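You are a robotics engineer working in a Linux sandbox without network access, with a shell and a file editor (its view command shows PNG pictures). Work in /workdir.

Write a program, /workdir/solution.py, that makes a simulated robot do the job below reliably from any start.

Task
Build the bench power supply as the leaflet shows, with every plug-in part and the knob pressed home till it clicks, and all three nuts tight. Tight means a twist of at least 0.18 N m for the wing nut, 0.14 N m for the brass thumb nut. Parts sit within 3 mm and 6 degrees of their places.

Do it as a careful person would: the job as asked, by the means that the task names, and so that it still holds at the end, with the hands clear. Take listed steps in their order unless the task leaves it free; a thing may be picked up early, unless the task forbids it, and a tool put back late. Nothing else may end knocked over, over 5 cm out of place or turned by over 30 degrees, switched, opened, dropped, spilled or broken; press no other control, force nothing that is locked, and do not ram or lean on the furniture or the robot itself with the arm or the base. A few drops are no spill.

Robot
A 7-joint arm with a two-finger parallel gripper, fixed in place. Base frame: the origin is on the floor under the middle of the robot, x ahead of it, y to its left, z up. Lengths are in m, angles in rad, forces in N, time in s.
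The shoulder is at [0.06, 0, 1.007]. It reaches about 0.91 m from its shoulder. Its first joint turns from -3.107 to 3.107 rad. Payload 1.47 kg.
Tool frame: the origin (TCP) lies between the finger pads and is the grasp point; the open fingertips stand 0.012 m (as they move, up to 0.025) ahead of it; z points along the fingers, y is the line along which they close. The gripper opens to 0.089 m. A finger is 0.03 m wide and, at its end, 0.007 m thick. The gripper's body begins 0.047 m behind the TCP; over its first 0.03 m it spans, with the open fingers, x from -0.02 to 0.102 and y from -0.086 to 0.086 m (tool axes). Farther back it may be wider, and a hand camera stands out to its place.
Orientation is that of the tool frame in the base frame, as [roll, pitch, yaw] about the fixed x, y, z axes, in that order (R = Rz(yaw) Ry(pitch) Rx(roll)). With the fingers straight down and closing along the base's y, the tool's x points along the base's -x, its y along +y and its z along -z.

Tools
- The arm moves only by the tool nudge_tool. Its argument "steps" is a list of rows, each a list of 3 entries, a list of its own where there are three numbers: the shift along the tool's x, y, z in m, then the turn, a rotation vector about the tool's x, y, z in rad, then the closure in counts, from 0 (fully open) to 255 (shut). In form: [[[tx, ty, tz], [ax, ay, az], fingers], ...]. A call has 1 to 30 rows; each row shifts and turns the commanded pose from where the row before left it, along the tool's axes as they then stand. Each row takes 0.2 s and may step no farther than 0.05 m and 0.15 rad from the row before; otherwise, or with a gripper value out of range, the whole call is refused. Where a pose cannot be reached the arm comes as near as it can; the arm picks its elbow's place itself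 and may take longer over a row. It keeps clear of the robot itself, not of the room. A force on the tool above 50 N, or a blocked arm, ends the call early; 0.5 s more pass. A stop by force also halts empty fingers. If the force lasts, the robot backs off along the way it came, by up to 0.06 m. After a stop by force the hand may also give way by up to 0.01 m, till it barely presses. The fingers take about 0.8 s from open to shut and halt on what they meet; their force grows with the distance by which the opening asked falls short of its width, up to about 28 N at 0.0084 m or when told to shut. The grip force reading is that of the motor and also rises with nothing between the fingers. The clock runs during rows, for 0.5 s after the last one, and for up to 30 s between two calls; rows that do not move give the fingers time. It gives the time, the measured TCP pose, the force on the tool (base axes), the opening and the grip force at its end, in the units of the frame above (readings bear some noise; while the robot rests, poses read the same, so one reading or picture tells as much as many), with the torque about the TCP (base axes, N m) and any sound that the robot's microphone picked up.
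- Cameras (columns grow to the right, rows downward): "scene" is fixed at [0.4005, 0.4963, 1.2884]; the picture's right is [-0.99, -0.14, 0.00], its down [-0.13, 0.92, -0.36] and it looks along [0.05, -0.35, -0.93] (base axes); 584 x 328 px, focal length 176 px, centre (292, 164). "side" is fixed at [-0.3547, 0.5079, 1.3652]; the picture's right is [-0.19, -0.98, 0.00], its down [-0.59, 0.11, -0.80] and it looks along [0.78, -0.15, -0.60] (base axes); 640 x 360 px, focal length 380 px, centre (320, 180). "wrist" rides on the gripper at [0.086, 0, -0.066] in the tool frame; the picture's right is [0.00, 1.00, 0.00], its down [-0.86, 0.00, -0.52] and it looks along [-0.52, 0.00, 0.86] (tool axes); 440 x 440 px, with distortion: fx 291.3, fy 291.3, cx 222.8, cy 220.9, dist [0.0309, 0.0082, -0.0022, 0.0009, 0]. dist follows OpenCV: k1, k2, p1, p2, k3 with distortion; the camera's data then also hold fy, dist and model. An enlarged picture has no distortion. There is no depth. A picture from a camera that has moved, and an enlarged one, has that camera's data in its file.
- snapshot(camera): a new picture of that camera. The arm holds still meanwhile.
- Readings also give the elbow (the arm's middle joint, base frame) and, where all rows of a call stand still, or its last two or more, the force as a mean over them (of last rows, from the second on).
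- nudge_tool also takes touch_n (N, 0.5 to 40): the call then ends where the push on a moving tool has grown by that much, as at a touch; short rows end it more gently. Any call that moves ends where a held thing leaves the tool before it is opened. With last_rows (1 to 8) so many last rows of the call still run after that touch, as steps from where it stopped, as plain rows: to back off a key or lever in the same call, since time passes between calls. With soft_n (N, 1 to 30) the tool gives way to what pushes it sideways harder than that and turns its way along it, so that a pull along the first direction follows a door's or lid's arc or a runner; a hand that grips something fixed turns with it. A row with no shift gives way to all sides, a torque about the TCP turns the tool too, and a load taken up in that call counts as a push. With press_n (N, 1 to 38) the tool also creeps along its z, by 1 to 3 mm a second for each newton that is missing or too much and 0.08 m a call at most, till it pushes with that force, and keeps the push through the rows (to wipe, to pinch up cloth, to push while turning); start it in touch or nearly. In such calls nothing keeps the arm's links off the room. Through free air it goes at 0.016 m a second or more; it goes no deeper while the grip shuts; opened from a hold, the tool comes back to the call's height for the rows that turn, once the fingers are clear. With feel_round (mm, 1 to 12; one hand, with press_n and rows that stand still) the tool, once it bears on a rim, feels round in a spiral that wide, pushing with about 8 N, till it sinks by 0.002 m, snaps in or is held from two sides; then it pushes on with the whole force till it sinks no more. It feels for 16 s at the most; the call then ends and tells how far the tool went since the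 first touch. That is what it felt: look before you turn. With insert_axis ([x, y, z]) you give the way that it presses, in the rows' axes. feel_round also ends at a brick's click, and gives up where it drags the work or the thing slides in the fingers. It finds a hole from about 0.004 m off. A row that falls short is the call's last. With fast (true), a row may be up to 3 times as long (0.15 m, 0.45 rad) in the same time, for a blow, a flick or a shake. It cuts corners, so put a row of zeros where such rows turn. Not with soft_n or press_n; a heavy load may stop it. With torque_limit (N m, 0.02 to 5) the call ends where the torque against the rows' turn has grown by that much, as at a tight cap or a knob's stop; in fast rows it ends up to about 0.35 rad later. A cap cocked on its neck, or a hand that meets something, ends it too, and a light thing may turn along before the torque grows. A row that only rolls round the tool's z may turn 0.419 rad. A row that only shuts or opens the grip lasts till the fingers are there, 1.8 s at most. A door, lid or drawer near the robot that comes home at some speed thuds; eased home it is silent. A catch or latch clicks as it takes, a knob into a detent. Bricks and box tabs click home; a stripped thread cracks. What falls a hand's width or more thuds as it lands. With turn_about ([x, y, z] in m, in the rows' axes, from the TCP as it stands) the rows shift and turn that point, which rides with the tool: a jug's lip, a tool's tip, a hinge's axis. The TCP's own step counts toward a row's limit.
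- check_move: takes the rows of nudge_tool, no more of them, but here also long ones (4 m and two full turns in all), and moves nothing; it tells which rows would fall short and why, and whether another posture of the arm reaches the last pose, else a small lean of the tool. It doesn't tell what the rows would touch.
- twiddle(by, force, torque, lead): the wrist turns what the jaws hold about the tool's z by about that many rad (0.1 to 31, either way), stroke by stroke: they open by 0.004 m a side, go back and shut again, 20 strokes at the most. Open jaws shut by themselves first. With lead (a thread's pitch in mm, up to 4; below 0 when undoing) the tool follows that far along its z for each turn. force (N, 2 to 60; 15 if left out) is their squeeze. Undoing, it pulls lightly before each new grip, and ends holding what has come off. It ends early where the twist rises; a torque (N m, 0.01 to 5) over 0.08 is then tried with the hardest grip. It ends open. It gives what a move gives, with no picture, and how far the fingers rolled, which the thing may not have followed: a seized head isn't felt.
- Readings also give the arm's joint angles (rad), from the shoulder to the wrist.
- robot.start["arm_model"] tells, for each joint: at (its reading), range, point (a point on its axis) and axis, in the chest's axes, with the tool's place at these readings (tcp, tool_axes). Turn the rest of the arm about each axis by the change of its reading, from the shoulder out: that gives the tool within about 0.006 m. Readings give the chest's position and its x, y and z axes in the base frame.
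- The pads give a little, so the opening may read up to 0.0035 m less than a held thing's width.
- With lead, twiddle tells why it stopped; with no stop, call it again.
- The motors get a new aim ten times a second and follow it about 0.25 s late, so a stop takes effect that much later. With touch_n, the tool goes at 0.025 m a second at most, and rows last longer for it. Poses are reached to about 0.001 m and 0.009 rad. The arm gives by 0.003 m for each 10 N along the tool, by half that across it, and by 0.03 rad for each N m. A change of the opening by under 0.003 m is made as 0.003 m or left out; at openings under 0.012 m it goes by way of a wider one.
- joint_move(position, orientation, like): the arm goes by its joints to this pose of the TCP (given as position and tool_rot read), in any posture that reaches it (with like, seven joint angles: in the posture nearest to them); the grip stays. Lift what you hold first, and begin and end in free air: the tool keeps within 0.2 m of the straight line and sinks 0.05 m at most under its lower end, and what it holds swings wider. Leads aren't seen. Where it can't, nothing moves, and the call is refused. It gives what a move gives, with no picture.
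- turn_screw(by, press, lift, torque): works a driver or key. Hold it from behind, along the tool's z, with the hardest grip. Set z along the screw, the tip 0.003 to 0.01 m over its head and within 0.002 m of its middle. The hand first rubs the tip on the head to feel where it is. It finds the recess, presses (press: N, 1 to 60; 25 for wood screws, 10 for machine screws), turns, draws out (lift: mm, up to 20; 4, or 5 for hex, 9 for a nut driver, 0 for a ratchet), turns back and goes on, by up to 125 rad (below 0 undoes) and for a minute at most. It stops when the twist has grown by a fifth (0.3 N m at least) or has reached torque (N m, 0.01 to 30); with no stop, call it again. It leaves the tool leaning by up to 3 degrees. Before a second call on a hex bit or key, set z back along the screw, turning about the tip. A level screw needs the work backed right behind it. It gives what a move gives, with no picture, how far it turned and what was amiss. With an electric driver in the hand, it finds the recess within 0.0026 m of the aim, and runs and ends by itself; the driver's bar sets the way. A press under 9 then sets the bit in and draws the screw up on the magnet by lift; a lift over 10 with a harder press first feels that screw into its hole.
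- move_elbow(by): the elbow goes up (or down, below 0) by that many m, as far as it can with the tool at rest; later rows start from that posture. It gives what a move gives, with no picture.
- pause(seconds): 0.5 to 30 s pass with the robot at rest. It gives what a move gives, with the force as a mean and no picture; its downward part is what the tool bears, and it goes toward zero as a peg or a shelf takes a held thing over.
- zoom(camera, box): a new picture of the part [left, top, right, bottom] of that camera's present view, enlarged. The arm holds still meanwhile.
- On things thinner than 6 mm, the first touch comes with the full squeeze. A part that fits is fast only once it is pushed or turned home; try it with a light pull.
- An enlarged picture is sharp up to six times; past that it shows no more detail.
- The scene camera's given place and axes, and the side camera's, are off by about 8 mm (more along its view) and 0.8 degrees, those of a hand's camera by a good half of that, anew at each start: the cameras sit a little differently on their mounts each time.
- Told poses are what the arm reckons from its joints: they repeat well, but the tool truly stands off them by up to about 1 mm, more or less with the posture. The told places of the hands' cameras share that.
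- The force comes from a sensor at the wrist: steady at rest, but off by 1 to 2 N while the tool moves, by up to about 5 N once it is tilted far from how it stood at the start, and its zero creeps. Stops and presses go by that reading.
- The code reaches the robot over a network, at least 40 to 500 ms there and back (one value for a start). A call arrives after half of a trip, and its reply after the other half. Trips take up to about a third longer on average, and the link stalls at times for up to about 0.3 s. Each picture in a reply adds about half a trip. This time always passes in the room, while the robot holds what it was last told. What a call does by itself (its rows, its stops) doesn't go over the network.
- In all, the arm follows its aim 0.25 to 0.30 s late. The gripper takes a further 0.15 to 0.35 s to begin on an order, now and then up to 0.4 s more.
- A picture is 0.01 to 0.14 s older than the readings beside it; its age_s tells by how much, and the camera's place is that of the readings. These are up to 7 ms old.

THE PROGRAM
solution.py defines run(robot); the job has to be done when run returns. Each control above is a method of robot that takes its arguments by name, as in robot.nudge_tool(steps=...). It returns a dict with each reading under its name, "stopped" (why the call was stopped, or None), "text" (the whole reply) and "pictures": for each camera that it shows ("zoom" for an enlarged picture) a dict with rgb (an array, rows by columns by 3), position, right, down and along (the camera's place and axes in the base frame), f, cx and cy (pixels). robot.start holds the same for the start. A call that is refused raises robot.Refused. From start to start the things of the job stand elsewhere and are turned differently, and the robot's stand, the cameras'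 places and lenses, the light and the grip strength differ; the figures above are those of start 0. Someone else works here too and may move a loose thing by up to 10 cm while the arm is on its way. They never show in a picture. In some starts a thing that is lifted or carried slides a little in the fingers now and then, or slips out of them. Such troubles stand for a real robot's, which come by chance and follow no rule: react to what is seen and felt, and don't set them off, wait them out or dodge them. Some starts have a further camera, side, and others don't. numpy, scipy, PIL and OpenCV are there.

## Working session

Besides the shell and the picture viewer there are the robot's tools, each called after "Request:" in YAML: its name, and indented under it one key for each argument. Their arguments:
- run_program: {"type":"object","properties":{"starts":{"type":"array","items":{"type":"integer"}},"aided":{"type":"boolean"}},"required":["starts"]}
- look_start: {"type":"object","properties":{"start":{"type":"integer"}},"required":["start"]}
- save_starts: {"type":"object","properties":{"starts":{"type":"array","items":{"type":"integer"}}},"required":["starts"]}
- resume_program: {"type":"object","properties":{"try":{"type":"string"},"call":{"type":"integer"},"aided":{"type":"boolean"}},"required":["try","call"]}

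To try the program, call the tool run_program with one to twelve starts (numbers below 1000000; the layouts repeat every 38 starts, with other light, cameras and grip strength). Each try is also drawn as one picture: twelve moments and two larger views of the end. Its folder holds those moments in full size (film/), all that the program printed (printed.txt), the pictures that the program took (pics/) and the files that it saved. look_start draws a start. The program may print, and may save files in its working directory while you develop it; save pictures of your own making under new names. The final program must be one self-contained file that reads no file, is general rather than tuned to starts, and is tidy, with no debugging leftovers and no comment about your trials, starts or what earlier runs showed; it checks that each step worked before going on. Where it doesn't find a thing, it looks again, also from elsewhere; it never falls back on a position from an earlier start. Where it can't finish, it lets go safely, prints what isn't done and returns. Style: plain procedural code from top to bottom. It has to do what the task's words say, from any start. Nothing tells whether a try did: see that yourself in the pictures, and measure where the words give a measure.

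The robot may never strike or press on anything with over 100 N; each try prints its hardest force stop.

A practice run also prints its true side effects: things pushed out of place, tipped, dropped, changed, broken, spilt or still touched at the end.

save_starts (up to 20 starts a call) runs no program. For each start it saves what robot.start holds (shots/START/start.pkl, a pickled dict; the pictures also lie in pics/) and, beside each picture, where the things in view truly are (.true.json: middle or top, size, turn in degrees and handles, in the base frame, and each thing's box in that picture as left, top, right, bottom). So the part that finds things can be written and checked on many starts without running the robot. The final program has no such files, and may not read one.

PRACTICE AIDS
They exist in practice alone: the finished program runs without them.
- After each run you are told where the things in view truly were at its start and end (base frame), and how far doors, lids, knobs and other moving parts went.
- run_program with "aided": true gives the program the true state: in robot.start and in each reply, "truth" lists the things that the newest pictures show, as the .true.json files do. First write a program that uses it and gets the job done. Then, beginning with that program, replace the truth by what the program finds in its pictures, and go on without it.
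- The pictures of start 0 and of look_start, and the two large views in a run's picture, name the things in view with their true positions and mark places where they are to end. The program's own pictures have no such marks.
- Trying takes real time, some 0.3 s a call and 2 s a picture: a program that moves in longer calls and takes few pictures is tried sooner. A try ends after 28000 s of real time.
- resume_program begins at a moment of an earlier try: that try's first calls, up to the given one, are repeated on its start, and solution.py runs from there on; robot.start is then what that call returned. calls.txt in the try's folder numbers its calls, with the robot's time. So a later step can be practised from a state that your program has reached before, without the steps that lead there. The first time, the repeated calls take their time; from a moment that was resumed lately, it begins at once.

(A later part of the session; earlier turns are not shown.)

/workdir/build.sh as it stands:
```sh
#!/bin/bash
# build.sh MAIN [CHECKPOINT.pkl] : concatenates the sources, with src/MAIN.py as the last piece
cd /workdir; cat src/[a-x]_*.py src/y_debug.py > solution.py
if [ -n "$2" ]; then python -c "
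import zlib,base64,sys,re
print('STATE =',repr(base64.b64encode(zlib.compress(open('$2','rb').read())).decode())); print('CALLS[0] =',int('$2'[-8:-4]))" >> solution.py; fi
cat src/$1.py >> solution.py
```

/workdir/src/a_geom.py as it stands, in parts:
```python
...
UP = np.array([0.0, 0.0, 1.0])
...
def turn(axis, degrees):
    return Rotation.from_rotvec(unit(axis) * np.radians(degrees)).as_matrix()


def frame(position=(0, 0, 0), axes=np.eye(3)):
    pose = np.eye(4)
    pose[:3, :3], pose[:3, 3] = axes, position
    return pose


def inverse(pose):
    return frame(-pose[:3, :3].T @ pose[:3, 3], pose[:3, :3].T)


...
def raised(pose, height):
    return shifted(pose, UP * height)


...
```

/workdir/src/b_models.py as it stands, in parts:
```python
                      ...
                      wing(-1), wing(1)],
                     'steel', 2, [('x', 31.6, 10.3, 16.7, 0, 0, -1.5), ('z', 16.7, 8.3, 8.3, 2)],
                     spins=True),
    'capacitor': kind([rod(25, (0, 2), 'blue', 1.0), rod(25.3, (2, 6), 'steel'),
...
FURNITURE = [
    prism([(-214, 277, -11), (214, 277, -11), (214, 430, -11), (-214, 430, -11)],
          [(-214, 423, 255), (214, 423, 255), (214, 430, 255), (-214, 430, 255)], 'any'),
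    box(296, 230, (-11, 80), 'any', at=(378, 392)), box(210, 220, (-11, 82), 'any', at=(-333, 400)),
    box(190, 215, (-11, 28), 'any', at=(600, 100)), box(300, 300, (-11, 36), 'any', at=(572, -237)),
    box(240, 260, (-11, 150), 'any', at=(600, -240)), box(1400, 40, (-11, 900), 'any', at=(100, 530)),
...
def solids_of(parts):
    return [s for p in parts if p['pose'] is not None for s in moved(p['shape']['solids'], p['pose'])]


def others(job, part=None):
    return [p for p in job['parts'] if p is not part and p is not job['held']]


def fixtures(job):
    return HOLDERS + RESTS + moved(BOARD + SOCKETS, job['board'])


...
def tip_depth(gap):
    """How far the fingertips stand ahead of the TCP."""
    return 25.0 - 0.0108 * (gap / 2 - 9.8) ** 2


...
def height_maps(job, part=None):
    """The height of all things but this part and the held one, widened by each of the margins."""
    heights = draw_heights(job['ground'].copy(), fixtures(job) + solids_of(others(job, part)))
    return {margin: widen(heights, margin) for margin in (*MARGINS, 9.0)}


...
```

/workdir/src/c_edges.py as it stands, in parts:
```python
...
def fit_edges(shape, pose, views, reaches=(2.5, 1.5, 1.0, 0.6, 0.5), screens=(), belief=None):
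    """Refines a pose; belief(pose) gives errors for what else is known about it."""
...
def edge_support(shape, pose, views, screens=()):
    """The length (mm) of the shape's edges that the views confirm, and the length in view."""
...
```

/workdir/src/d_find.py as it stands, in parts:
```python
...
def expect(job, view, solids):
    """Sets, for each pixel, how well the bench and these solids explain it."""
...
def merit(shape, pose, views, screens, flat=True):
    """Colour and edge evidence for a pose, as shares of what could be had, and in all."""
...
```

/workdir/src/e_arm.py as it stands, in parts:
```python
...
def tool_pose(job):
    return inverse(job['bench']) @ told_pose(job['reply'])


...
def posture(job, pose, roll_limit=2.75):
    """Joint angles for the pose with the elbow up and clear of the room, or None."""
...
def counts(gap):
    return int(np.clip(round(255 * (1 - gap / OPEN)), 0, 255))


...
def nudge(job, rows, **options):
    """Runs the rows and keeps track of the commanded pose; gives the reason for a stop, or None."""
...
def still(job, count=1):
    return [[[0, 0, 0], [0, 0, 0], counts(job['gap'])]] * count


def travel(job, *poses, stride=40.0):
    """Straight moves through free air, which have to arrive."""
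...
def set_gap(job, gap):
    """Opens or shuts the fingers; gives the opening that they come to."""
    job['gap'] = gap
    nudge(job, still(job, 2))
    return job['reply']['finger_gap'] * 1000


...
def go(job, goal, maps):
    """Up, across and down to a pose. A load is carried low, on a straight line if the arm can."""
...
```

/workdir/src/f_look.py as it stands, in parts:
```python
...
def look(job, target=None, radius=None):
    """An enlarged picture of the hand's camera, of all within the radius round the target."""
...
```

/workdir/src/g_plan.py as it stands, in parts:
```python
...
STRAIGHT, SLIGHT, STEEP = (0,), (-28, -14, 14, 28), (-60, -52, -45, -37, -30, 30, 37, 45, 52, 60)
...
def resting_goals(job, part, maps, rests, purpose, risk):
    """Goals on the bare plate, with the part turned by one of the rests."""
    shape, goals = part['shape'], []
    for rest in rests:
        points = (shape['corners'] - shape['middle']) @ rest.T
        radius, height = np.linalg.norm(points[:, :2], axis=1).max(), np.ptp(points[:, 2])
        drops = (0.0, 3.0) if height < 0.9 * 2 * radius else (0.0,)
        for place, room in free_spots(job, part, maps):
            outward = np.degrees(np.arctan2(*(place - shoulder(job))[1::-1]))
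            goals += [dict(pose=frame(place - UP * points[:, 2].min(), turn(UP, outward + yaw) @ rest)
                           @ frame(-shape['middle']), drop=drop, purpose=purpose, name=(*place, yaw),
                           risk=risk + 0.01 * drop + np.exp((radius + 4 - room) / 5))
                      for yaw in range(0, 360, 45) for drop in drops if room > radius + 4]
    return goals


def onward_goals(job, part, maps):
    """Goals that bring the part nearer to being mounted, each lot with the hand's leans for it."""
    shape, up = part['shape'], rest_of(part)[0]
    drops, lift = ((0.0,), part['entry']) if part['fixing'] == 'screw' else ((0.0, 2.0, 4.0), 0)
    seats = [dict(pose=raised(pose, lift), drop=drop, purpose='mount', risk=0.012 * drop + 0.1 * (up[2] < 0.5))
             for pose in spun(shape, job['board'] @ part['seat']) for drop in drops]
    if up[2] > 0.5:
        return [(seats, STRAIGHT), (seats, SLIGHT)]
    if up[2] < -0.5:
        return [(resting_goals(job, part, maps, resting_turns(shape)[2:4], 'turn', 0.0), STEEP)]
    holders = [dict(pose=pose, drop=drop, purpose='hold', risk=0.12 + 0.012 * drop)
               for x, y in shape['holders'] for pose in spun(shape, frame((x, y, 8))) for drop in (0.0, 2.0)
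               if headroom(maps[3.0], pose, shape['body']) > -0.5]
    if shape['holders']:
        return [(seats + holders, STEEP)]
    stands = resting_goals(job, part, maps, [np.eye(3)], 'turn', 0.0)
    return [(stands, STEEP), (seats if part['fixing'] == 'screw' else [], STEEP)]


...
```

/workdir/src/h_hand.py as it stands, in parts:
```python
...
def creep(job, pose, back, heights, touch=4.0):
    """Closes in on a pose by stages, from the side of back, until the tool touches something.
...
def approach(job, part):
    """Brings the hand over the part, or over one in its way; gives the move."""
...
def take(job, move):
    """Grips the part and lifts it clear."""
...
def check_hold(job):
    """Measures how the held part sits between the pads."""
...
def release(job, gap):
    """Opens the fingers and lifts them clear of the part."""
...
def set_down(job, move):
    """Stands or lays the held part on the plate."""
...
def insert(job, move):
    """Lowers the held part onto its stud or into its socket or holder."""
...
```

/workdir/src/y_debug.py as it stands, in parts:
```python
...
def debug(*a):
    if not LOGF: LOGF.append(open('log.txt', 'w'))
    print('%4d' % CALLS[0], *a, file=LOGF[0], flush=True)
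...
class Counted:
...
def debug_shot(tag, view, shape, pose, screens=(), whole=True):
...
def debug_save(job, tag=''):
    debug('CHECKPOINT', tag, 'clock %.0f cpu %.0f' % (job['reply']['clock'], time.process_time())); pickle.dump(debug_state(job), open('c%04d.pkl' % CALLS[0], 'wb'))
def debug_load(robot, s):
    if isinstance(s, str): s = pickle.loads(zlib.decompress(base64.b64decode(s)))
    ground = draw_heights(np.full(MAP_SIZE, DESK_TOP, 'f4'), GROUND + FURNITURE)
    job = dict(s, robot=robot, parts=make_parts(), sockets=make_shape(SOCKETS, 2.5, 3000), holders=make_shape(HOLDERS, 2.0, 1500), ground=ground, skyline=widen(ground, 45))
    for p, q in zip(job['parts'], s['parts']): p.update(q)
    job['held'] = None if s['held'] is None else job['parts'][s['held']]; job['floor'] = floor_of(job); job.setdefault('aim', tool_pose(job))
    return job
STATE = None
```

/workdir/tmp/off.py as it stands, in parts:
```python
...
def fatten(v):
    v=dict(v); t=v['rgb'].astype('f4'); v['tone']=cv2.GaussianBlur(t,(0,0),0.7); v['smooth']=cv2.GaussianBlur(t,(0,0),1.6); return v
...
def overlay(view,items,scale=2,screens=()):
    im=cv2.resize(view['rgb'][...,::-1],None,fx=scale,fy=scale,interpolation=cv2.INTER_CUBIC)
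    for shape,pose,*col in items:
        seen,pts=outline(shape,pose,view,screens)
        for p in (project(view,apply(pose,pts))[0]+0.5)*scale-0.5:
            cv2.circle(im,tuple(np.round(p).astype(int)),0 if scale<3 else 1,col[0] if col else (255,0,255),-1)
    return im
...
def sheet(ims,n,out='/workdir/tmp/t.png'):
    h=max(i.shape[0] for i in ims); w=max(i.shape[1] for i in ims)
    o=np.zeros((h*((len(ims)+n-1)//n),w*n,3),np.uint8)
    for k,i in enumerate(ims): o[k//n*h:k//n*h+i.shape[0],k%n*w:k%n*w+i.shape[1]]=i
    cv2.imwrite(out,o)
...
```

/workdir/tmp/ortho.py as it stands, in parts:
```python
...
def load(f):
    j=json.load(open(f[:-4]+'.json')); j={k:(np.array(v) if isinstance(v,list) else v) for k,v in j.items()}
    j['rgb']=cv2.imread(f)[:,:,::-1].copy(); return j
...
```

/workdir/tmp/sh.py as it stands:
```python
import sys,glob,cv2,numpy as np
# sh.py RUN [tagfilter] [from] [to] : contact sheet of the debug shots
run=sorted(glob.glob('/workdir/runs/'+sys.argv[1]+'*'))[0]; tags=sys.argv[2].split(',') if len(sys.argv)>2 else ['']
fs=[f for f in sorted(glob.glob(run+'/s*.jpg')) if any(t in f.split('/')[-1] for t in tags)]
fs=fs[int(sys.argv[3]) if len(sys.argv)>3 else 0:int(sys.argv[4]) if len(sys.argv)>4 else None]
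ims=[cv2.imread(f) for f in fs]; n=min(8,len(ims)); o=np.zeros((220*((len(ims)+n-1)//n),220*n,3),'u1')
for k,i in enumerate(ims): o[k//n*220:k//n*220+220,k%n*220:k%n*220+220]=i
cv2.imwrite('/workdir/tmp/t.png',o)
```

View /workdir/tmp/t.png

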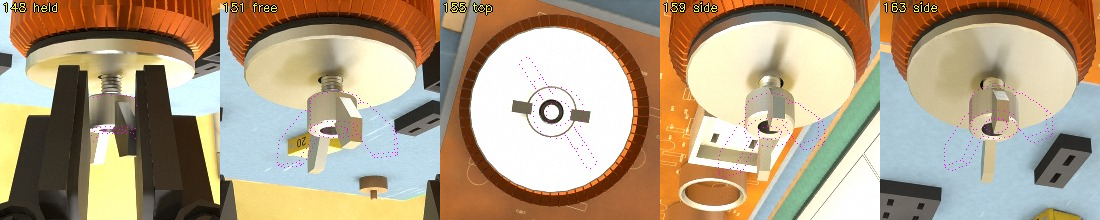

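```bash
cd /workdir; cat > tmp/t1.py <<'E'
from off import *
job=debug_load(None,pickle.load(open('/workdir/runs/017_start1/c0163.pkl','rb')))
V=[fatten(v) for v in pickle.load(open('/workdir/runs/017_start1/views.pkl','rb'))]
part=job['parts'][3]; sh=part['shape']; seat=job['board']@part['seat']
t=time.time()
c=[(np.divide(*edge_support(sh,p,V)),y,h,p) for y in range(0,180,10) for h in (0,3,6,9) for p in [raised(seat,h)@frame(axes=turn(UP,y))]]
c.sort(key=lambda x:-x[0]); print([(round(a,2),y,h) for a,y,h,p in c[:5]],time.time()-t)
p=fit_edges(sh,c[0][3],V,belief=level); print(p, np.divide(*edge_support(sh,p,V)), np.degrees(np.arctan2(p[1,0],p[0,0])),seat[:3,3])
for i in range(3):
    q=job['parts'][i]; p=fit_edges(q['shape'],job['board']@q['seat'],V,screens=solids_of([o for o in job['parts'][:3] if o is not q]),belief=level); print(q['name'],p[:3,3])
E
cd tmp; python t1.py
```

```text
[(np.float64(0.58), 10, 6), (np.float64(0.53), 10, 0), (np.float64(0.52), 10, 3), (np.float64(0.51), 10, 9), (np.float64(0.5), 0, 6)] 0.2674996852874756
[[  0.99  -0.14   0.   -96.9 ]
 [  0.14   0.99   0.   209.26]
 [ -0.    -0.     1.    55.03]
 [  0.     0.     0.     1.  ]] 0.7260915226815898 8.317428117626033 [-96.45 209.04  48.14]
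rubber pad [-96.44 209.04  11.54]
transformer [-96.26 209.49  14.76]
clamp disc [-97.12 209.45  43.05]
```

```bash
cd /workdir; cat > src/z_exp.py <<'E'
def run(robot):
    robot = Counted(robot)
    job = debug_load(robot, STATE)
    part = job['parts'][3]
    P = frame((-96.9, 209.26, 55.03), turn(UP, 8.3)); part['pose'] = P
    maps = height_maps(job)
    opts = []
    for yaw in (0, 180):
        T = P @ frame((0, 0, 10 + tip_depth(3)), turn(UP, yaw) @ turn((0, 1, 0), 180))
        a = posture(job, T, 3.0)
        if a is not None: opts.append((a[6], T)); debug(yaw, a)
    T = min(opts, key=lambda o: o[0])[1]
    job['gap'] = 22
    go(job, raised(T, 25), maps); creep(job, T, UP, (10, 0))
    def rep(tag):
        r = job['reply']; t = tool_pose(job)
        debug(tag, t[:3, 3], 'aim', (job['aim'] - t)[:3, 3], 'yaw %.1f' % np.degrees(np.arctan2(t[1, 0], t[0, 0])), r['ft_force'], r['wrist_torque'], r['finger_gap'], r["joints allow a turn about the tool's z of"], r['clock'], r['stopped'], [l for l in r['text'].split('\n')[12:] if not l.startswith('chest')])
    set_gap(job, 0); rep('grip')
    debug_save(job, 'gripped')
    for stroke in range(5):
        room = job['reply']["joints allow a turn about the tool's z of"][0]
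        n = int((room - 0.15) / (np.pi / 2))
        for k in range(n):
            st = nudge(job, [[[0, 0, 0], [0, 0, np.pi / 8], 255]] * 4, press_n=2, torque_limit=0.1); rep('turn')
            if st: break
        debug_shot('nut', look(job, P[:3, 3], 30), part['shape'], P)
        if st: break
        h = job['aim']; set_gap(job, 22); travel(job, raised(h, 14))
        back = int((-job['reply']["joints allow a turn about the tool's z of"][1] - 0.15) / np.pi)
        nudge(job, [[[0, 0, 0], [0, 0, -np.pi / 8], counts(22)]] * 8 * back)
        creep(job, raised(job['aim'], -14), UP, (0,)); set_gap(job, 0); rep('grip')
    debug_save(job, 'end')
E
./build.sh z_exp runs/017_start1/c0163.pkl
```

```text
(no output)
```

Request:
resume_program:
  try: "017_start1"
  call: 163

```text
start 1: the program ran to its end; ended at 307 s after 47 calls; force stops 0; side effects: psu wing is still touched; picture: runs/018_start1/film.png
truly, at the start (base frame, m): red rubber pad middle [0.162, 0.685, 0.762], turned -45.0 degrees; copper ring transformer middle [0.095, 0.645, 0.765], turned -56.0 degrees; steel clamp disc middle [0.035, 0.558, 0.764], turned -45.0 degrees; white spacer middle [0.464, 0.232, 0.768], turned 34.0 degrees; white spacer middle [0.623, 0.121, 0.768], turned -65.0 degrees; black meter panel middle [0.254, 0.296, 0.77], turned -45.0 degrees; wing nut middle [0.148, 0.492, 0.757], turned -48.0 degrees; orange plug-in relay middle [0.5, 0.123, 0.761], turned -57.0 degrees; white plug-in relay middle [0.642, 0.072, 0.75], turned -107.0 degrees; purple plug-in relay middle [0.434, 0.192, 0.761], turned -107.0 degrees; red blade fuse middle [0.049, 0.477, 0.756], turned 156.0 degrees; yellow blade fuse middle [0.148, 0.573, 0.756], turned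 122.0 degrees; finned rectifier middle [0.104, 0.436, 0.765], turned 45.0 degrees; green regulator card middle [0.59, 0.144, 0.782], turned -45.0 degrees; green terminal block middle [0.411, 0.133, 0.757], turned 27.0 degrees; blue can capacitor middle [0.522, 0.0, 0.763], turned 47.0 degrees
truly, at the end (base frame, m): red rubber pad middle [0.333, 0.513, 0.764], turned -39.0 degrees; copper ring transformer middle [0.334, 0.513, 0.78], turned -37.0 degrees; steel clamp disc middle [0.333, 0.514, 0.797], turned -43.0 degrees; white spacer middle [0.464, 0.232, 0.768], turned 34.0 degrees; white spacer middle [0.623, 0.121, 0.768], turned -65.0 degrees; black meter panel middle [0.254, 0.296, 0.77], turned -45.0 degrees; wing nut middle [0.333, 0.513, 0.812], turned 54.0 degrees; orange plug-in relay middle [0.5, 0.123, 0.761], turned -53.0 degrees; white plug-in relay middle [0.642, 0.072, 0.75], turned -107.0 degrees; purple plug-in relay middle [0.434, 0.192, 0.761], turned -104.0 degrees; red blade fuse middle [0.049, 0.477, 0.756], turned 156.0 degrees; yellow blade fuse middle [0.148, 0.573, 0.756], turned 122.0 degrees; finned rectifier middle [0.104, 0.436, 0.765], turned 39.0 degrees; green regulator card middle [0.59, 0.144, 0.782], turned -45.0 degrees; green terminal block middle [0.411, 0.133, 0.757], turned 25.0 degrees; blue can capacitor middle [0.522, 0.0, 0.763], turned 47.0 degrees
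```

```bash
cd /workdir; cat runs/018_start1/log.txt | cut -c1-330; python tmp/sh.py 018
```

```text
 163 0 [ 1.08  0.51  0.    1.73  0.    0.91 -1.42]
 163 180 [ 1.08  0.51  0.    1.73 -0.    0.91  1.72]
 167   creep 10 [ 0.03 -0.56 -0.12] [ 0.04 -0.02 -0.05] [0.2, 0.5, -0.3] None
 168   creep 0 [ 0.04  0.15 -0.02] [ 0.04 -0.02 -0.05] [-0.1, 0.5, -0.6] None
 169 grip [-96.79 208.78  88.97] aim [-0.11  0.48  0.32] yaw -171.7 [-1.2, -1.6, -0.7] [-0.07, 0.03, 0.01] 0.0028 [5.061, -2.094] 246.8 None []
 169 CHECKPOINT gripped clock 247 cpu 1
 170 turn [-96.87 208.85  88.77] aim [-0.03  0.41  0.52] yaw 98.5 [-2.3, -2.9, 1.4] [-0.13, -0.05, 0.03] 0.0032 [3.491, -3.665] 248.3 None []
 171 turn [-96.65 208.92  88.57] aim [-0.25  0.34  0.72] yaw 8.5 [-1.6, -2.9, 1.1] [-0.16, 0.07, 0.03] 0.0032 [1.92, -5.236] 249.9 None []
 172 turn [-96.79 208.92  88.37] aim [0. 0. 0.] yaw -82.0 [-1.7, -2.8, 2.6] [-0.15, 0.07, 0.03] 0.0032 [0.349, -6.283] 251.5 None []
 177   creep 0 [-0.35  0.55 -0.82] [ 0.24 -0.08 -0.06] [-0.2, 0.3, -0.1] None
 178 grip [-97.01 209.84  87.97] aim [-0.   -0.5  -0.87] yaw 98.4 [1.8, 2.5, 1.0] [-0.06, 0.01, 0.02] 0.0028 [3.491, -3.665] 259.9 None []
 179 turn [-95.66 208.92  87.97] aim [-0.  0.  0.] yaw 8.1 [0.9, -0.2, 2.8] [-0.08, -0.03, 0.04] 0.0032 [1.92, -5.236] 261.5 None []
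 180 turn [-96.51 207.79  87.77] aim [0. 0. 0.] yaw -81.7 [-1.9, -3.0, 1.9] [-0.01, 0.0, 0.04] 0.0032 [0.349, -6.283] 263.2 None []
 185   creep 0 [-0.1   0.44  0.32] [ 0.11  0.03 -0.06] [-0.2, 0.2, -0.3] None
 186 grip [-96.79 209.34  88.17] aim [ 0.03 -0.37 -0.22] yaw 98.2 [-0.1, -0.2, -0.2] [0.03, -0.01, 0.04] 0.0032 [3.491, -3.665] 272.0 None []
 187 turn [-96.44 208.85  87.67] aim [-0.33  0.13  0.28] yaw 8.3 [-0.4, -0.9, 2.5] [-0.06, 0.02, 0.01] 0.0032 [1.92, -5.236] 273.6 None []
 188 turn [-96.58 208.56  87.47] aim [-0.19  0.41  0.48] yaw -81.8 [-2.1, -1.9, 1.7] [-0.2, 0.09, 0.04] 0.0032 [0.349, -6.283] 275.6 None []
 193   creep 0 [-0.19  0.39 -0.01] [ 0.22  0.1  -0.06] [0.1, 0.3, -0.1] None
 194 grip [-96.86 209.55  87.37] aim [ 0.12 -0.32  0.11] yaw 98.2 [0.2, 0.2, -0.2] [-0.04, 0.03, 0.01] 0.0028 [3.491, -3.665] 284.1 None []
 195 turn [-96.02 208.85  87.07] aim [-0.  0.  0.] yaw 7.9 [0.9, -2.3, 2.1] [-0.05, 0.04, 0.03] 0.0032 [1.92, -5.236] 286.1 None []
 196 turn [-96.58 208.28  86.87] aim [0.57 0.57 0.2 ] yaw -81.8 [-1.1, -1.6, 0.9] [-0.11, 0.0, 0.02] 0.0032 [0.349, -6.283] 287.6 None []
 201   creep 0 [-0.83  0.04 -0.4 ] [-0.2  -0.12  0.08] [-0.2, 0.4, 0.1] None
 202 grip [-96.93 209.34  86.57] aim [ 0.12 -0.09 -0.04] yaw 98.2 [0.3, -0.3, -0.3] [-0.01, -0.04, 0.01] 0.0028 [3.491, -3.665] 295.7 None []
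 203 turn [-96.23 209.06  86.37] aim [-0.59  0.2   0.16] yaw 8.3 [-0.4, -1.5, 1.9] [0.02, 0.01, 0.03] 0.0032 [1.92, -5.236] 297.4 None []
 204 turn [-96.72 208.42  86.37] aim [0. 0. 0.] yaw -81.8 [-1.9, -1.6, 1.4] [-0.03, -0.04, 0.02] 0.0032 [0.349, -6.283] 298.9 None []
 209   creep 0 [-0.34  0.14 -0.32] [ 0.14 -0.07 -0.09] [0.2, 0.3, -0.3] None
 210 grip [-96.86 208.99  85.57] aim [ 0.05 -0.14  0.32] yaw 98.5 [0.8, 0.0, -0.1] [-0.08, 0.03, 0.01] 0.0028 [3.491, -3.665] 307.2 None []
 210 CHECKPOINT end clock 307 cpu 2
```

```bash
cd /workdir; cat > src/z_exp.py <<'E'
def run(robot):
    robot = Counted(robot)
    job = debug_load(robot, STATE)
    part = job['parts'][3]; P = part['pose']
    def rep(tag):
        r = job['reply']; t = tool_pose(job)
        debug(tag, t[:3, 3], 'aim', (job['aim'] - t)[:3, 3], 'yaw %.1f' % np.degrees(np.arctan2(t[1, 0], t[0, 0])), r['ft_force'], r['wrist_torque'], r['finger_gap'], r["joints allow a turn about the tool's z of"], r['clock'], r['stopped'], [l for l in r['text'].split('\n')[12:] if not l.startswith('chest')])
    for stroke in range(6):
        room = job['reply']["joints allow a turn about the tool's z of"][0] - 0.2
        n = int(room / 0.39) + 1
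        st = nudge(job, [[[0, 0, 0], [0, 0, room / n], 255]] * n, press_n=2, torque_limit=0.1); rep('turn')
        if st: break
        set_gap(job, 42)
        nudge(job, [[[0, 0, 0], [0, 0, -np.pi / 8], counts(42)]] * 16); rep('back')
        set_gap(job, 0); rep('grip')
    debug_save(job, 'end')
    job['aim'] = tool_pose(job)
    for k in range(25):
        nudge(job, [[[0, 0, 0], [0, 0, 0.04], 255]]); rep('step')
        if abs(job['reply']['wrist_torque'][2]) > 0.45: break
    debug_shot('nut', look(job, P[:3, 3], 30), part['shape'], P)
    set_gap(job, 42); rep('open'); travel(job, raised(tool_pose(job), 40))
    debug_save(job, 'tight')
E
./build.sh z_exp runs/018_start1/c0210.pkl
```

```text
(no output)
```

Request:
resume_program:
  try: "018_start1"
  call: 210

```text
start 1: the program ran to its end; ended at 370 s after 37 calls; force stops 0; side effects: none; picture: runs/019_start1/film.png
truly, at the start (base frame, m): red rubber pad middle [0.162, 0.685, 0.762], turned -45.0 degrees; copper ring transformer middle [0.095, 0.645, 0.765], turned -56.0 degrees; steel clamp disc middle [0.035, 0.558, 0.764], turned -45.0 degrees; white spacer middle [0.464, 0.232, 0.768], turned 34.0 degrees; white spacer middle [0.623, 0.121, 0.768], turned -65.0 degrees; black meter panel middle [0.254, 0.296, 0.77], turned -45.0 degrees; wing nut middle [0.148, 0.492, 0.757], turned -48.0 degrees; orange plug-in relay middle [0.5, 0.123, 0.761], turned -57.0 degrees; white plug-in relay middle [0.642, 0.072, 0.75], turned -107.0 degrees; purple plug-in relay middle [0.434, 0.192, 0.761], turned -107.0 degrees; red blade fuse middle [0.049, 0.477, 0.756], turned 156.0 degrees; yellow blade fuse middle [0.148, 0.573, 0.756], turned 122.0 degrees; finned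 rectifier middle [0.104, 0.436, 0.765], turned 45.0 degrees; green regulator card middle [0.59, 0.144, 0.782], turned -45.0 degrees; green terminal block middle [0.411, 0.133, 0.757], turned 27.0 degrees; blue can capacitor middle [0.522, 0.0, 0.763], turned 47.0 degrees
truly, at the end (base frame, m): red rubber pad middle [0.333, 0.513, 0.764], turned -39.0 degrees; copper ring transformer middle [0.334, 0.513, 0.78], turned -37.0 degrees; steel clamp disc middle [0.333, 0.514, 0.797], turned -43.0 degrees; white spacer middle [0.464, 0.232, 0.768], turned 34.0 degrees; white spacer middle [0.623, 0.121, 0.768], turned -65.0 degrees; black meter panel middle [0.254, 0.296, 0.77], turned -45.0 degrees; wing nut middle [0.333, 0.514, 0.808], turned -85.0 degrees; orange plug-in relay middle [0.5, 0.123, 0.761], turned -53.0 degrees; white plug-in relay middle [0.642, 0.072, 0.75], turned -107.0 degrees; purple plug-in relay middle [0.434, 0.192, 0.761], turned -104.0 degrees; red blade fuse middle [0.049, 0.477, 0.756], turned 156.0 degrees; yellow blade fuse middle [0.147, 0.573, 0.756], turned 122.0 degrees; finned rectifier middle [0.104, 0.436, 0.765], turned 38.0 degrees; green regulator card middle [0.59, 0.144, 0.782], turned -45.0 degrees; green terminal block middle [0.411, 0.133, 0.757], turned 25.0 degrees; blue can capacitor middle [0.522, 0.0, 0.763], turned 47.0 degrees
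```

```bash
cd /workdir; cat runs/019_start1/log.txt | cut -c1-330; python tmp/sh.py 019
```

```text
 211 turn [-97.08 208.92  85.07] aim [0. 0. 0.] yaw -90.4 [-0.4, 0.1, 1.0] [-0.05, 0.04, 0.0] 0.0032 [0.175, -6.283] 311.4 None []
 213 back [-97.08 209.34  84.67] aim [-0.   -0.42  0.4 ] yaw -89.9 [-0.1, 0.1, -0.5] [-0.01, 0.0, 0.0] 0.042 [6.283, -0.698] 316.9 None []
 214 grip [-96.72 209.41  85.17] aim [-0.35 -0.49 -0.1 ] yaw -90.3 [0.9, -0.3, 0.6] [-0.01, -0.02, -0.01] 0.0028 [6.283, -0.698] 318.6 None []
 215 turn [-96.72 209.55  84.27] aim [ 0.  0. -0.] yaw -78.9 [-0.4, 0.2, 2.5] [-0.02, 0.0, 0.03] 0.0032 [0.349, -6.283] 324.6 None []
 217 back [-96.79 209.62  83.67] aim [ 0.07 -0.07  0.6 ] yaw -78.6 [0.0, 0.3, 0.0] [-0.03, 0.0, 0.01] 0.042 [6.283, -0.524] 330.0 None []
 218 grip [-96.93 209.34  84.37] aim [ 0.21  0.21 -0.1 ] yaw -78.6 [-0.4, -0.2, 2.3] [-0.05, 0.0, -0.03] 0.0032 [6.283, -0.524] 331.9 None []
 219 turn [-97.08 209.2   83.57] aim [0. 0. 0.] yaw -67.3 [0.1, 0.3, 2.1] [-0.07, 0.04, 0.03] 0.0032 [0.524, -6.283] 336.9 None []
 221 back [-97.22 209.2   82.57] aim [ 0.14 -0.    1.  ] yaw -67.0 [-0.2, 0.3, -0.1] [-0.04, -0.03, 0.01] 0.042 [6.283, -0.349] 342.4 None []
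 222 grip [-97.07 209.48  83.07] aim [-0.   -0.28  0.5 ] yaw -67.2 [0.1, 0.8, 0.2] [-0.03, -0.05, 0.0] 0.0028 [6.283, -0.349] 344.4 None []
 223 turn [-97.64 209.06  82.37] aim [-0.  0.  0.] yaw 6.3 [-1.4, 0.7, 0.0] [-0.03, -0.03, -0.09] 0.0032 [1.92, -5.411] 348.6 stopped in row 15: the torque grew by the amount asked; the commanded pose is now the measured one ['stopped in row 15: the torque grew by the amount asked; the commanded pose is now the measured one']
 223 CHECKPOINT end clock 349 cpu 2
 224 step [-97.64 209.06  82.37] aim [0. 0. 0.] yaw 4.6 [-0.9, 0.7, 0.0] [-0.06, -0.09, 0.08] 0.0032 [1.745, -5.411] 349.5 None []
 225 step [-97.64 209.06  82.37] aim [0. 0. 0.] yaw 2.3 [-0.1, 0.4, -0.6] [-0.02, 0.01, 0.09] 0.0032 [1.745, -5.411] 350.3 None []
 226 step [-97.64 209.06  82.37] aim [0. 0. 0.] yaw 0.2 [-0.1, 0.5, -0.2] [-0.06, -0.01, 0.09] 0.0032 [1.745, -5.411] 351.1 None []
 227 step [-97.64 209.2   82.37] aim [-0.   -0.14 -0.  ] yaw -2.1 [-0.2, 0.3, 0.1] [-0.04, -0.05, 0.13] 0.0032 [1.745, -5.585] 352.0 None []
 228 step [-97.64 209.2   82.37] aim [-0.   -0.14 -0.  ] yaw -4.4 [0.1, 0.2, -0.4] [-0.03, 0.01, 0.12] 0.0032 [1.571, -5.585] 352.8 None []
 229 step [-97.64 209.2   82.37] aim [-0.   -0.14 -0.  ] yaw -6.8 [0.1, 0.2, -0.4] [0.01, 0.01, 0.11] 0.0032 [1.571, -5.585] 353.7 None []
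 230 step [-97.57 209.27  82.37] aim [-0.07 -0.21 -0.  ] yaw -9.0 [0.1, 0.3, 0.0] [-0.03, -0.04, 0.17] 0.0032 [1.571, -5.585] 354.5 None []
 231 step [-97.5  209.2   82.37] aim [-0.14 -0.14 -0.  ] yaw -11.4 [-0.1, 0.4, -0.3] [0.03, -0.02, 0.13] 0.0032 [1.571, -5.585] 355.4 None []
 232 step [-97.57 209.27  82.37] aim [-0.07 -0.21 -0.  ] yaw -13.4 [-0.2, -0.1, 0.4] [-0.07, -0.02, 0.16] 0.0032 [1.571, -5.76] 356.2 None []
 233 step [-97.57 209.41  82.37] aim [-0.07 -0.35 -0.  ] yaw -15.8 [0.0, 0.3, -0.2] [-0.04, 0.0, 0.17] 0.0032 [1.396, -5.76] 357.1 None []
 234 step [-97.5  209.48  82.37] aim [-0.14 -0.42 -0.  ] yaw -18.2 [0.1, 0.0, 0.0] [-0.07, -0.06, 0.22] 0.0032 [1.396, -5.76] 357.9 None []
 235 step [-97.5  209.48  82.37] aim [-0.14 -0.42 -0.  ] yaw -20.4 [-0.1, 0.1, -0.1] [-0.13, -0.1, 0.22] 0.0032 [1.396, -5.76] 358.8 None []
 236 step [-97.5  209.48  82.37] aim [-0.14 -0.42 -0.  ] yaw -22.5 [0.2, 0.6, -0.2] [-0.07, -0.01, 0.3] 0.0032 [1.396, -5.934] 359.6 None []
 237 step [-97.43 209.41  82.37] aim [-0.21 -0.35 -0.  ] yaw -24.8 [0.1, 0.7, -0.1] [0.06, 0.01, 0.27] 0.0032 [1.222, -5.934] 360.5 None []
 238 step [-97.36 209.48  82.37] aim [-0.28 -0.42 -0.  ] yaw -27.0 [-0.3, -0.1, -0.5] [0.0, -0.05, 0.27] 0.0032 [1.222, -5.934] 361.3 None []
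 239 step [-97.36 209.48  82.37] aim [-0.28 -0.42 -0.  ] yaw -29.4 [0.4, 1.7, -0.3] [-0.21, -0.14, 0.38] 0.0032 [1.222, -5.934] 362.3 None []
 240 step [-97.29 209.55  82.57] aim [-0.35 -0.49 -0.2 ] yaw -31.6 [0.3, -0.2, -0.2] [-0.08, -0.03, 0.36] 0.0032 [1.222, -6.109] 363.2 None []
 241 step [-97.36 209.48  82.57] aim [-0.28 -0.42 -0.2 ] yaw -33.9 [0.1, 0.2, 0.1] [-0.22, -0.02, 0.38] 0.0032 [1.047, -6.109] 364.2 None []
 242 step [-97.36 209.48  82.57] aim [-0.28 -0.42 -0.2 ] yaw -36.1 [0.2, 0.7, -0.5] [-0.02, -0.02, 0.39] 0.0032 [1.047, -6.109] 365.0 None []
 243 step [-97.36 209.48  82.57] aim [-0.28 -0.42 -0.2 ] yaw -38.2 [-0.2, -1.7, 0.8] [0.01, 0.02, 0.39] 0.0032 [1.047, -6.109] 365.9 None []
 244 step [-97.36 209.62  82.57] aim [-0.28 -0.57 -0.2 ] yaw -40.5 [-0.6, -1.3, 1.1] [0.09, -0.01, 0.52] 0.0036 [1.047, -6.109] 366.7 None []
 246 open [-97.43 208.56  82.27] aim [-0.21  0.5   0.1 ] yaw -41.2 [0.0, 0.6, -0.8] [-0.09, -0.01, 0.01] 0.042 [1.047, -6.109] 368.7 None []
 247 CHECKPOINT tight clock 370 cpu 2
```

```bash
cd /workdir
python - <<'E'
def sub(f,a,b,n=1):
    s=open(f).read(); assert a in s,(f,a); open(f,'w').write(s.replace(a,b,n))
sub('src/b_models.py',"""'steel', 2, [('x', 31.6, 10.3, 16.7, 0, 0, -1.5), ('z', 16.7, 8.3, 8.3, 2)],
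                     spins=True),""","""'steel', 2, [('y', 3, 13, 16.7, 13), ('x', 31.6, 10.3, 16.7, 0, 0, -1.5),
                                  ('z', 16.7, 8.3, 8.3, 2)], spins=True),""")
sub('src/g_plan.py',"drops = (0.0, 3.0) if height","drops = (0.0, 3.0, 5.5) if height")
sub('src/g_plan.py',"return [(seats, STRAIGHT), (seats, SLIGHT)]","return [(seats, STRAIGHT), (seats if part['fixing'] != 'screw' else [], SLIGHT)]")
sub('src/g_plan.py',"""    stands = resting_goals(job, part, maps, [np.eye(3)], 'turn', 0.0)
    return [(stands, STEEP), (seats if part['fixing'] == 'screw' else [], STEEP)]
""","""    return [(resting_goals(job, part, maps, [np.eye(3)], 'turn', 0.0), STEEP)]
""")
E
cat > src/z_exp.py <<'E'
def rep(job, tag, ref=None):
    r = job['reply']; t = tool_pose(job)
    debug('  ', tag, (t @ job['in hand'])[:3, 3], 'aim', (job['aim'] - t)[:3, 3], r['ft_force'], r['wrist_torque'], r['finger_gap'], r['clock'], [l for l in r['text'].split('\n')[12:] if not l.startswith('chest')])

def press(job, force, rows=6, **options):
    nudge(job, still(job, rows), press_n=force, insert_axis=(-tool_pose(job)[2, :3]).tolist(), **options)
    rep(job, 'press %s %s' % (force, options))
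    return 'click' in job['reply']['text']

def run(robot):
    robot = Counted(robot)
    job = debug_load(robot, STATE)
    for part in job['parts'][:4]: part.update(placed=True, done=True, pose=job['board'] @ part['seat'])
    for part in job['parts'][4:9]:
        for _ in range(4):
            move = approach(job, part)
            take(job, move)
            if move['purpose'] in ('turn', 'shift'):
                set_down(job, move); continue
            short, touched, end, error = insert(job, move); rep(job, 'touch')
            if move['purpose'] == 'hold':
                if short > 3: press(job, 10, feel_round=3)
                release(job, move['gaps'][1]); continue
            for f in (8, 14, 20, 26, 32):
                if press(job, f, 4): break
            travel(job, tool_pose(job)); rep(job, 'rest')
            check_hold(job)
            release(job, move['gaps'][1]); part['placed'] = part['done'] = True
            break
        debug_save(job, part['name'])
E
./build.sh z_exp runs/019_start1/c0247.pkl
```

```text
(no output)
```

Request:
resume_program:
  try: "019_start1"
  call: 247

```text
start 1: the program crashed; ended at 467 s after 71 calls; force stops 0; side effects: none; picture: runs/020_start1/film.png
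truly, at the start (base frame, m): red rubber pad middle [0.162, 0.685, 0.762], turned -45.0 degrees; copper ring transformer middle [0.095, 0.645, 0.765], turned -56.0 degrees; steel clamp disc middle [0.035, 0.558, 0.764], turned -45.0 degrees; white spacer middle [0.464, 0.232, 0.768], turned 34.0 degrees; white spacer middle [0.623, 0.121, 0.768], turned -65.0 degrees; black meter panel middle [0.254, 0.296, 0.77], turned -45.0 degrees; wing nut middle [0.148, 0.492, 0.757], turned -48.0 degrees; orange plug-in relay middle [0.5, 0.123, 0.761], turned -57.0 degrees; white plug-in relay middle [0.642, 0.072, 0.75], turned -107.0 degrees; purple plug-in relay middle [0.434, 0.192, 0.761], turned -107.0 degrees; red blade fuse middle [0.049, 0.477, 0.756], turned 156.0 degrees; yellow blade fuse middle [0.148, 0.573, 0.756], turned 122.0 degrees; finned rectifier middle [0.104, 0.436, 0.765], turned 45.0 degrees; green regulator card middle [0.59, 0.144, 0.782], turned -45.0 degrees; green terminal block middle [0.411, 0.133, 0.757], turned 27.0 degrees; blue can capacitor middle [0.522, 0.0, 0.763], turned 47.0 degrees
truly, at the end (base frame, m): red rubber pad middle [0.333, 0.513, 0.764], turned -39.0 degrees; copper ring transformer middle [0.334, 0.514, 0.78], turned -37.0 degrees; steel clamp disc middle [0.334, 0.514, 0.797], turned -43.0 degrees; white spacer middle [0.464, 0.232, 0.768], turned 34.0 degrees; white spacer middle [0.623, 0.121, 0.768], turned -65.0 degrees; black meter panel middle [0.254, 0.297, 0.77], turned -45.0 degrees; orange plug-in relay middle [0.5, 0.123, 0.761], turned -53.0 degrees; white plug-in relay middle [0.642, 0.072, 0.75], turned -107.0 degrees; purple plug-in relay middle [0.434, 0.192, 0.761], turned -104.0 degrees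; red blade fuse middle [0.049, 0.478, 0.756], turned 156.0 degrees; yellow blade fuse middle [0.148, 0.573, 0.756], turned 122.0 degrees; finned rectifier middle [0.104, 0.436, 0.765], turned 39.0 degrees; green regulator card middle [0.59, 0.144, 0.782], turned -45.0 degrees; green terminal block middle [0.411, 0.134, 0.757], turned 26.0 degrees; blue can capacitor middle [0.522, 0.001, 0.763], turned 47.0 degrees; blue can capacitor middle [0.404, 0.436, 0.787], turned 75.0 degrees
Traceback (most recent call last):
  File "solution.py", line 1732, in run
    release(job, move['gaps'][1]); part['placed'] = part['done'] = True
    ~~~~~~~^^^^^^^^^^^^^^^^^^^^^^
  File "solution.py", line 1608, in release
    travel(job, raised(job['aim'], max(rise, 8)), stride=8.0)
    ~~~~~~^^^^^^^^^^^^^^^^^^^^^^^^^^^^^^^^^^^^^^^^^^^^^^^^^^^
  File "solution.py", line 972, in travel
    raise Setback('the arm fell short of its aim')
<run_path>.Setback: the arm fell short of its aim
```

```bash
cd /workdir; grep -v "creep.*None" runs/020_start1/log.txt | cut -c1-260; python tmp/sh.py 020
```

```text
 247  move capacitor shift 0.11 0 0 w 25.3 drop 0.0 [32.3 32.3] tcp in part [ 0.   21.91 21.5 ] to [256.53 131.99  12.57]
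 253   close capacitor c0.53 e0.79  [381.05 187.35  12.55] up [0. 1. 0.] [ 0.42 -0.18 -0.02] [ 0.   -0.   -0.09]
 253  move capacitor shift 0.11 0 0 w 25.3 drop 0.0 [32.3 32.3] tcp in part [ 0.   21.91 21.5 ] to [256.53 131.99  12.57]
 258   grip 25.3 24.8 27.9 [0.0, 0.6, -0.1] short -0.15 False
 264   held capacitor c0.25 e0.64  [276.4  140.34  28.87] up [0. 1. 0.] [ 0.18 -0.15  0.16] [-0.  -0.2 -0. ]
 266   creep -3 [0.62 0.95 2.7 ] [ 0.07 -0.01  0.04] [-0.4, 0.4, 0.1] stopped in row 5: the force on the tool changed by as much as was asked; the commanded pose now lies on the row's line, as far along as the tool got
 266   down -0.3 True
 268  move capacitor turn 0.02 29l 60h w 25.3 drop 0.0 [32.3 32.3] tcp in part [ 0.02 18.64 28.8 ] to [276. 140.   0.]
 274   close capacitor c0.41 e0.79  [276.94 139.24  12.64] up [0. 1. 0.] [ 0.32 -1.74  0.06] [-0.    0.    0.24]
 274  move capacitor turn 0.02 29l 60h w 25.3 drop 0.0 [32.3 32.3] tcp in part [ 0.02 18.64 28.8 ] to [276. 140.   0.]
 278   creep 0 [0.29 0.43 1.58] [-0.02 -0.16  0.09] [-0.8, 0.7, 0.7] stopped in row 4: the force on the tool changed by as much as was asked; the commanded pose now lies on the row's line, as far along as the tool got
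 280   grip 25.3 24.8 27.9 [-0.6, 0.7, 0.0] short 1.58 True
 286   held* capacitor c0.71 e0.54  [279.75 141.67  37.67] up [ 0.   -0.05  1.  ] [ 1.56 -0.04  0.92] [-0.01  2.75 -0.01]
 288   creep -3 [-0.1  -0.05  4.31] [-0.08 -0.26 -0.05] [-0.5, 1.2, 0.4] stopped in row 4: the force on the tool changed by as much as was asked; the commanded pose now lies on the row's line, as far along as the tool got
 288   down 1.31 True
 290  move capacitor mount 0.01 0 0 w 25.3 drop 0.0 [32.3 32.3] tcp in part [-0.    0.   40.24] to [ 20.55 216.15  11.58]
 296   close capacitor c0.24 e0.75  [274.36 139.77  21.1 ] up [-0. -0.  1.] [-1.59 -0.15 -0.01] [-0.   0.   3.6]
 296  move capacitor mount 0.01 0 0 w 25.3 drop 0.0 [32.3 32.3] tcp in part [-0.    0.   40.24] to [ 20.55 216.15  11.58]
 301   grip 25.3 24.8 28.1 [-0.3, 0.4, 0.2] short -0.4 False
 307   held* capacitor c-0.26 e0.49  [ 23.08 217.98  66.41] up [-0.    0.64  0.77] [  2.35   0.   -12.1 ] [  0.   -39.63   0.  ]
 308   local [-0.35  0.35  0.12] [ 0.    0.   -0.11] [ 935. 1297.]
 309   creep 17.2 [-1.15  0.65  7.93] [-6.9  12.13  0.5 ] [-1.1, 1.5, -0.9] stopped in row 6: the force on the tool changed by as much as was asked; the commanded pose now lies on the row's line, as far along as the tool got
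 309   in 25.13 True [ 13.89 213.67  35.85]
 309    touch [ 13.53 214.04  35.97] aim [-0. -0.  0.] [-1.1, 1.5, -0.9] [-0.18, -0.12, -0.07] 0.0248 454.8 ["stopped in row 6: the force on the tool changed by as much as was asked; the commanded pose now lies on the row's line, as far along as the tool got"]
 310    press 8 {} [ 16.88 214.68  36.47] aim [-0. -0. -0.] [-3.0, -2.9, 8.7] [-0.25, 0.02, -0.11] 0.0248 456.3 []
 311    press 14 {} [ 16.75 214.83  36.47] aim [ 0.21 -0.07  0.  ] [-4.5, -5.0, 13.5] [-0.32, 0.0, -0.14] 0.0248 457.7 []
 312    press 20 {} [ 16.65 214.94  36.37] aim [ 0.28 -0.14  0.  ] [-7.9, -8.0, 20.5] [-0.33, -0.01, -0.14] 0.0248 459.2 []
 313    press 26 {} [ 16.44 215.06  36.27] aim [ 0.49 -0.21  0.  ] [-9.4, -10.0, 25.6] [-0.43, -0.01, -0.19] 0.0248 460.7 []
 314    press 32 {} [ 17.36 216.04  31.17] aim [-0.  0.  0.] [-8.3, -10.8, 27.4] [-0.31, -0.16, -0.16] 0.0244 462.1 []
 315    rest [ 17.22 216.04  31.17] aim [ 0.14 -0.    0.  ] [-8.2, -10.8, 27.4] [-0.3, -0.13, -0.14] 0.0244 462.9 []
 316   held* capacitor c-0.58 e0.48  [ 16.95 215.6   51.63] up [0.01 0.39 0.92] [-4.85  0.01 -2.37] [ 0.   -9.52  0.  ]
```

View /workdir/tmp/t.png

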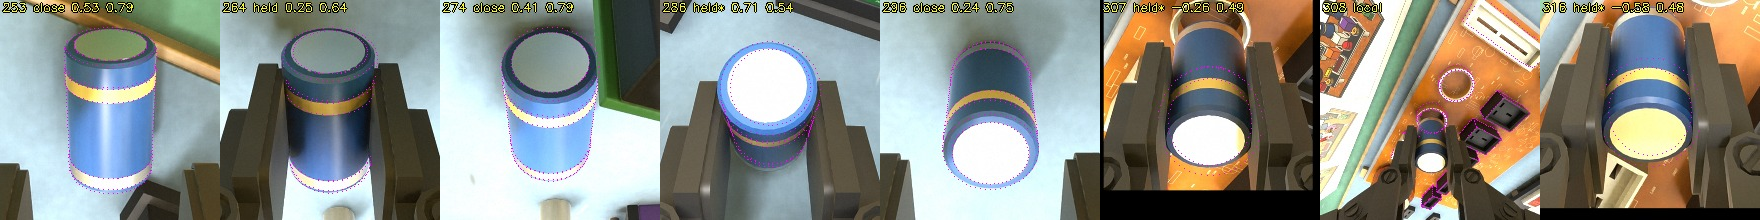

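```bash
cd /workdir/tmp; cat >> off.py <<'E'
def loadv(f):
    d=pickle.load(open(f,'rb')); job=debug_load(None,d['state']); return d,job,job['parts'][d['index']],[fatten(v) for v in d['views']]
E
cat > t2.py <<'E'
from off import *
ims=[]
for f in ('v0264_held','v0286_held','v0307_held'):
    d,job,part,V=loadv(f'/workdir/runs/020_start1/{f}.pkl'); sh=part['shape']; v=V[0]
    expect(job,v,fixtures(job)+solids_of(others(job))+FURNITURE)
    p0=d['before']; m=merit(sh,p0,V,[]); print(f,v['gain'],{k:round(float(x),2) for k,x in m.items() if k!='pose'}, (inverse(d['tool'])@p0)[:3,3])
    p=fit_edges(sh,p0,V,(1.5,1,0.7,0.5,0.4)); m=merit(sh,p,V,[]); print({k:round(float(x),2) for k,x in m.items() if k!='pose'}, (inverse(d['tool'])@p)[:3,3])
    ims.append(overlay(v,[(sh,p0,(0,255,0)),(sh,p,(255,0,255))],1.25,v['screens']))
sheet(ims,3)
E
python t2.py
```

```text
v0264_held [1.09 1.08 1.02] {'area': 827.66, 'colour': 0.21, 'edges': 0.56, 'flat': 1.0, 'total': 15.87} [-21.51   0.    21.9 ]
{'area': 820.88, 'colour': 0.3, 'edges': 0.82, 'flat': 1.0, 'total': 27.61} [-21.65  -0.68  22.23]
v0286_held [1.35 1.34 1.26] {'area': 547.58, 'colour': 0.41, 'edges': 0.56, 'flat': 1.0, 'total': 17.41} [-14.28  -0.    33.  ]
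{'area': 525.82, 'colour': 0.54, 'edges': 0.64, 'flat': 1.0, 'total': 23.09} [-13.35  -0.71  33.93]
v0307_held [1.1  1.08 1.02] {'area': 762.03, 'colour': -0.47, 'edges': 0.65, 'flat': 1.0, 'total': -6.03} [-0.06 -0.   40.84]
{'area': 759.39, 'colour': -0.5, 'edges': 0.8, 'flat': 1.0, 'total': -8.42} [-0.28 -0.67 41.33]
```

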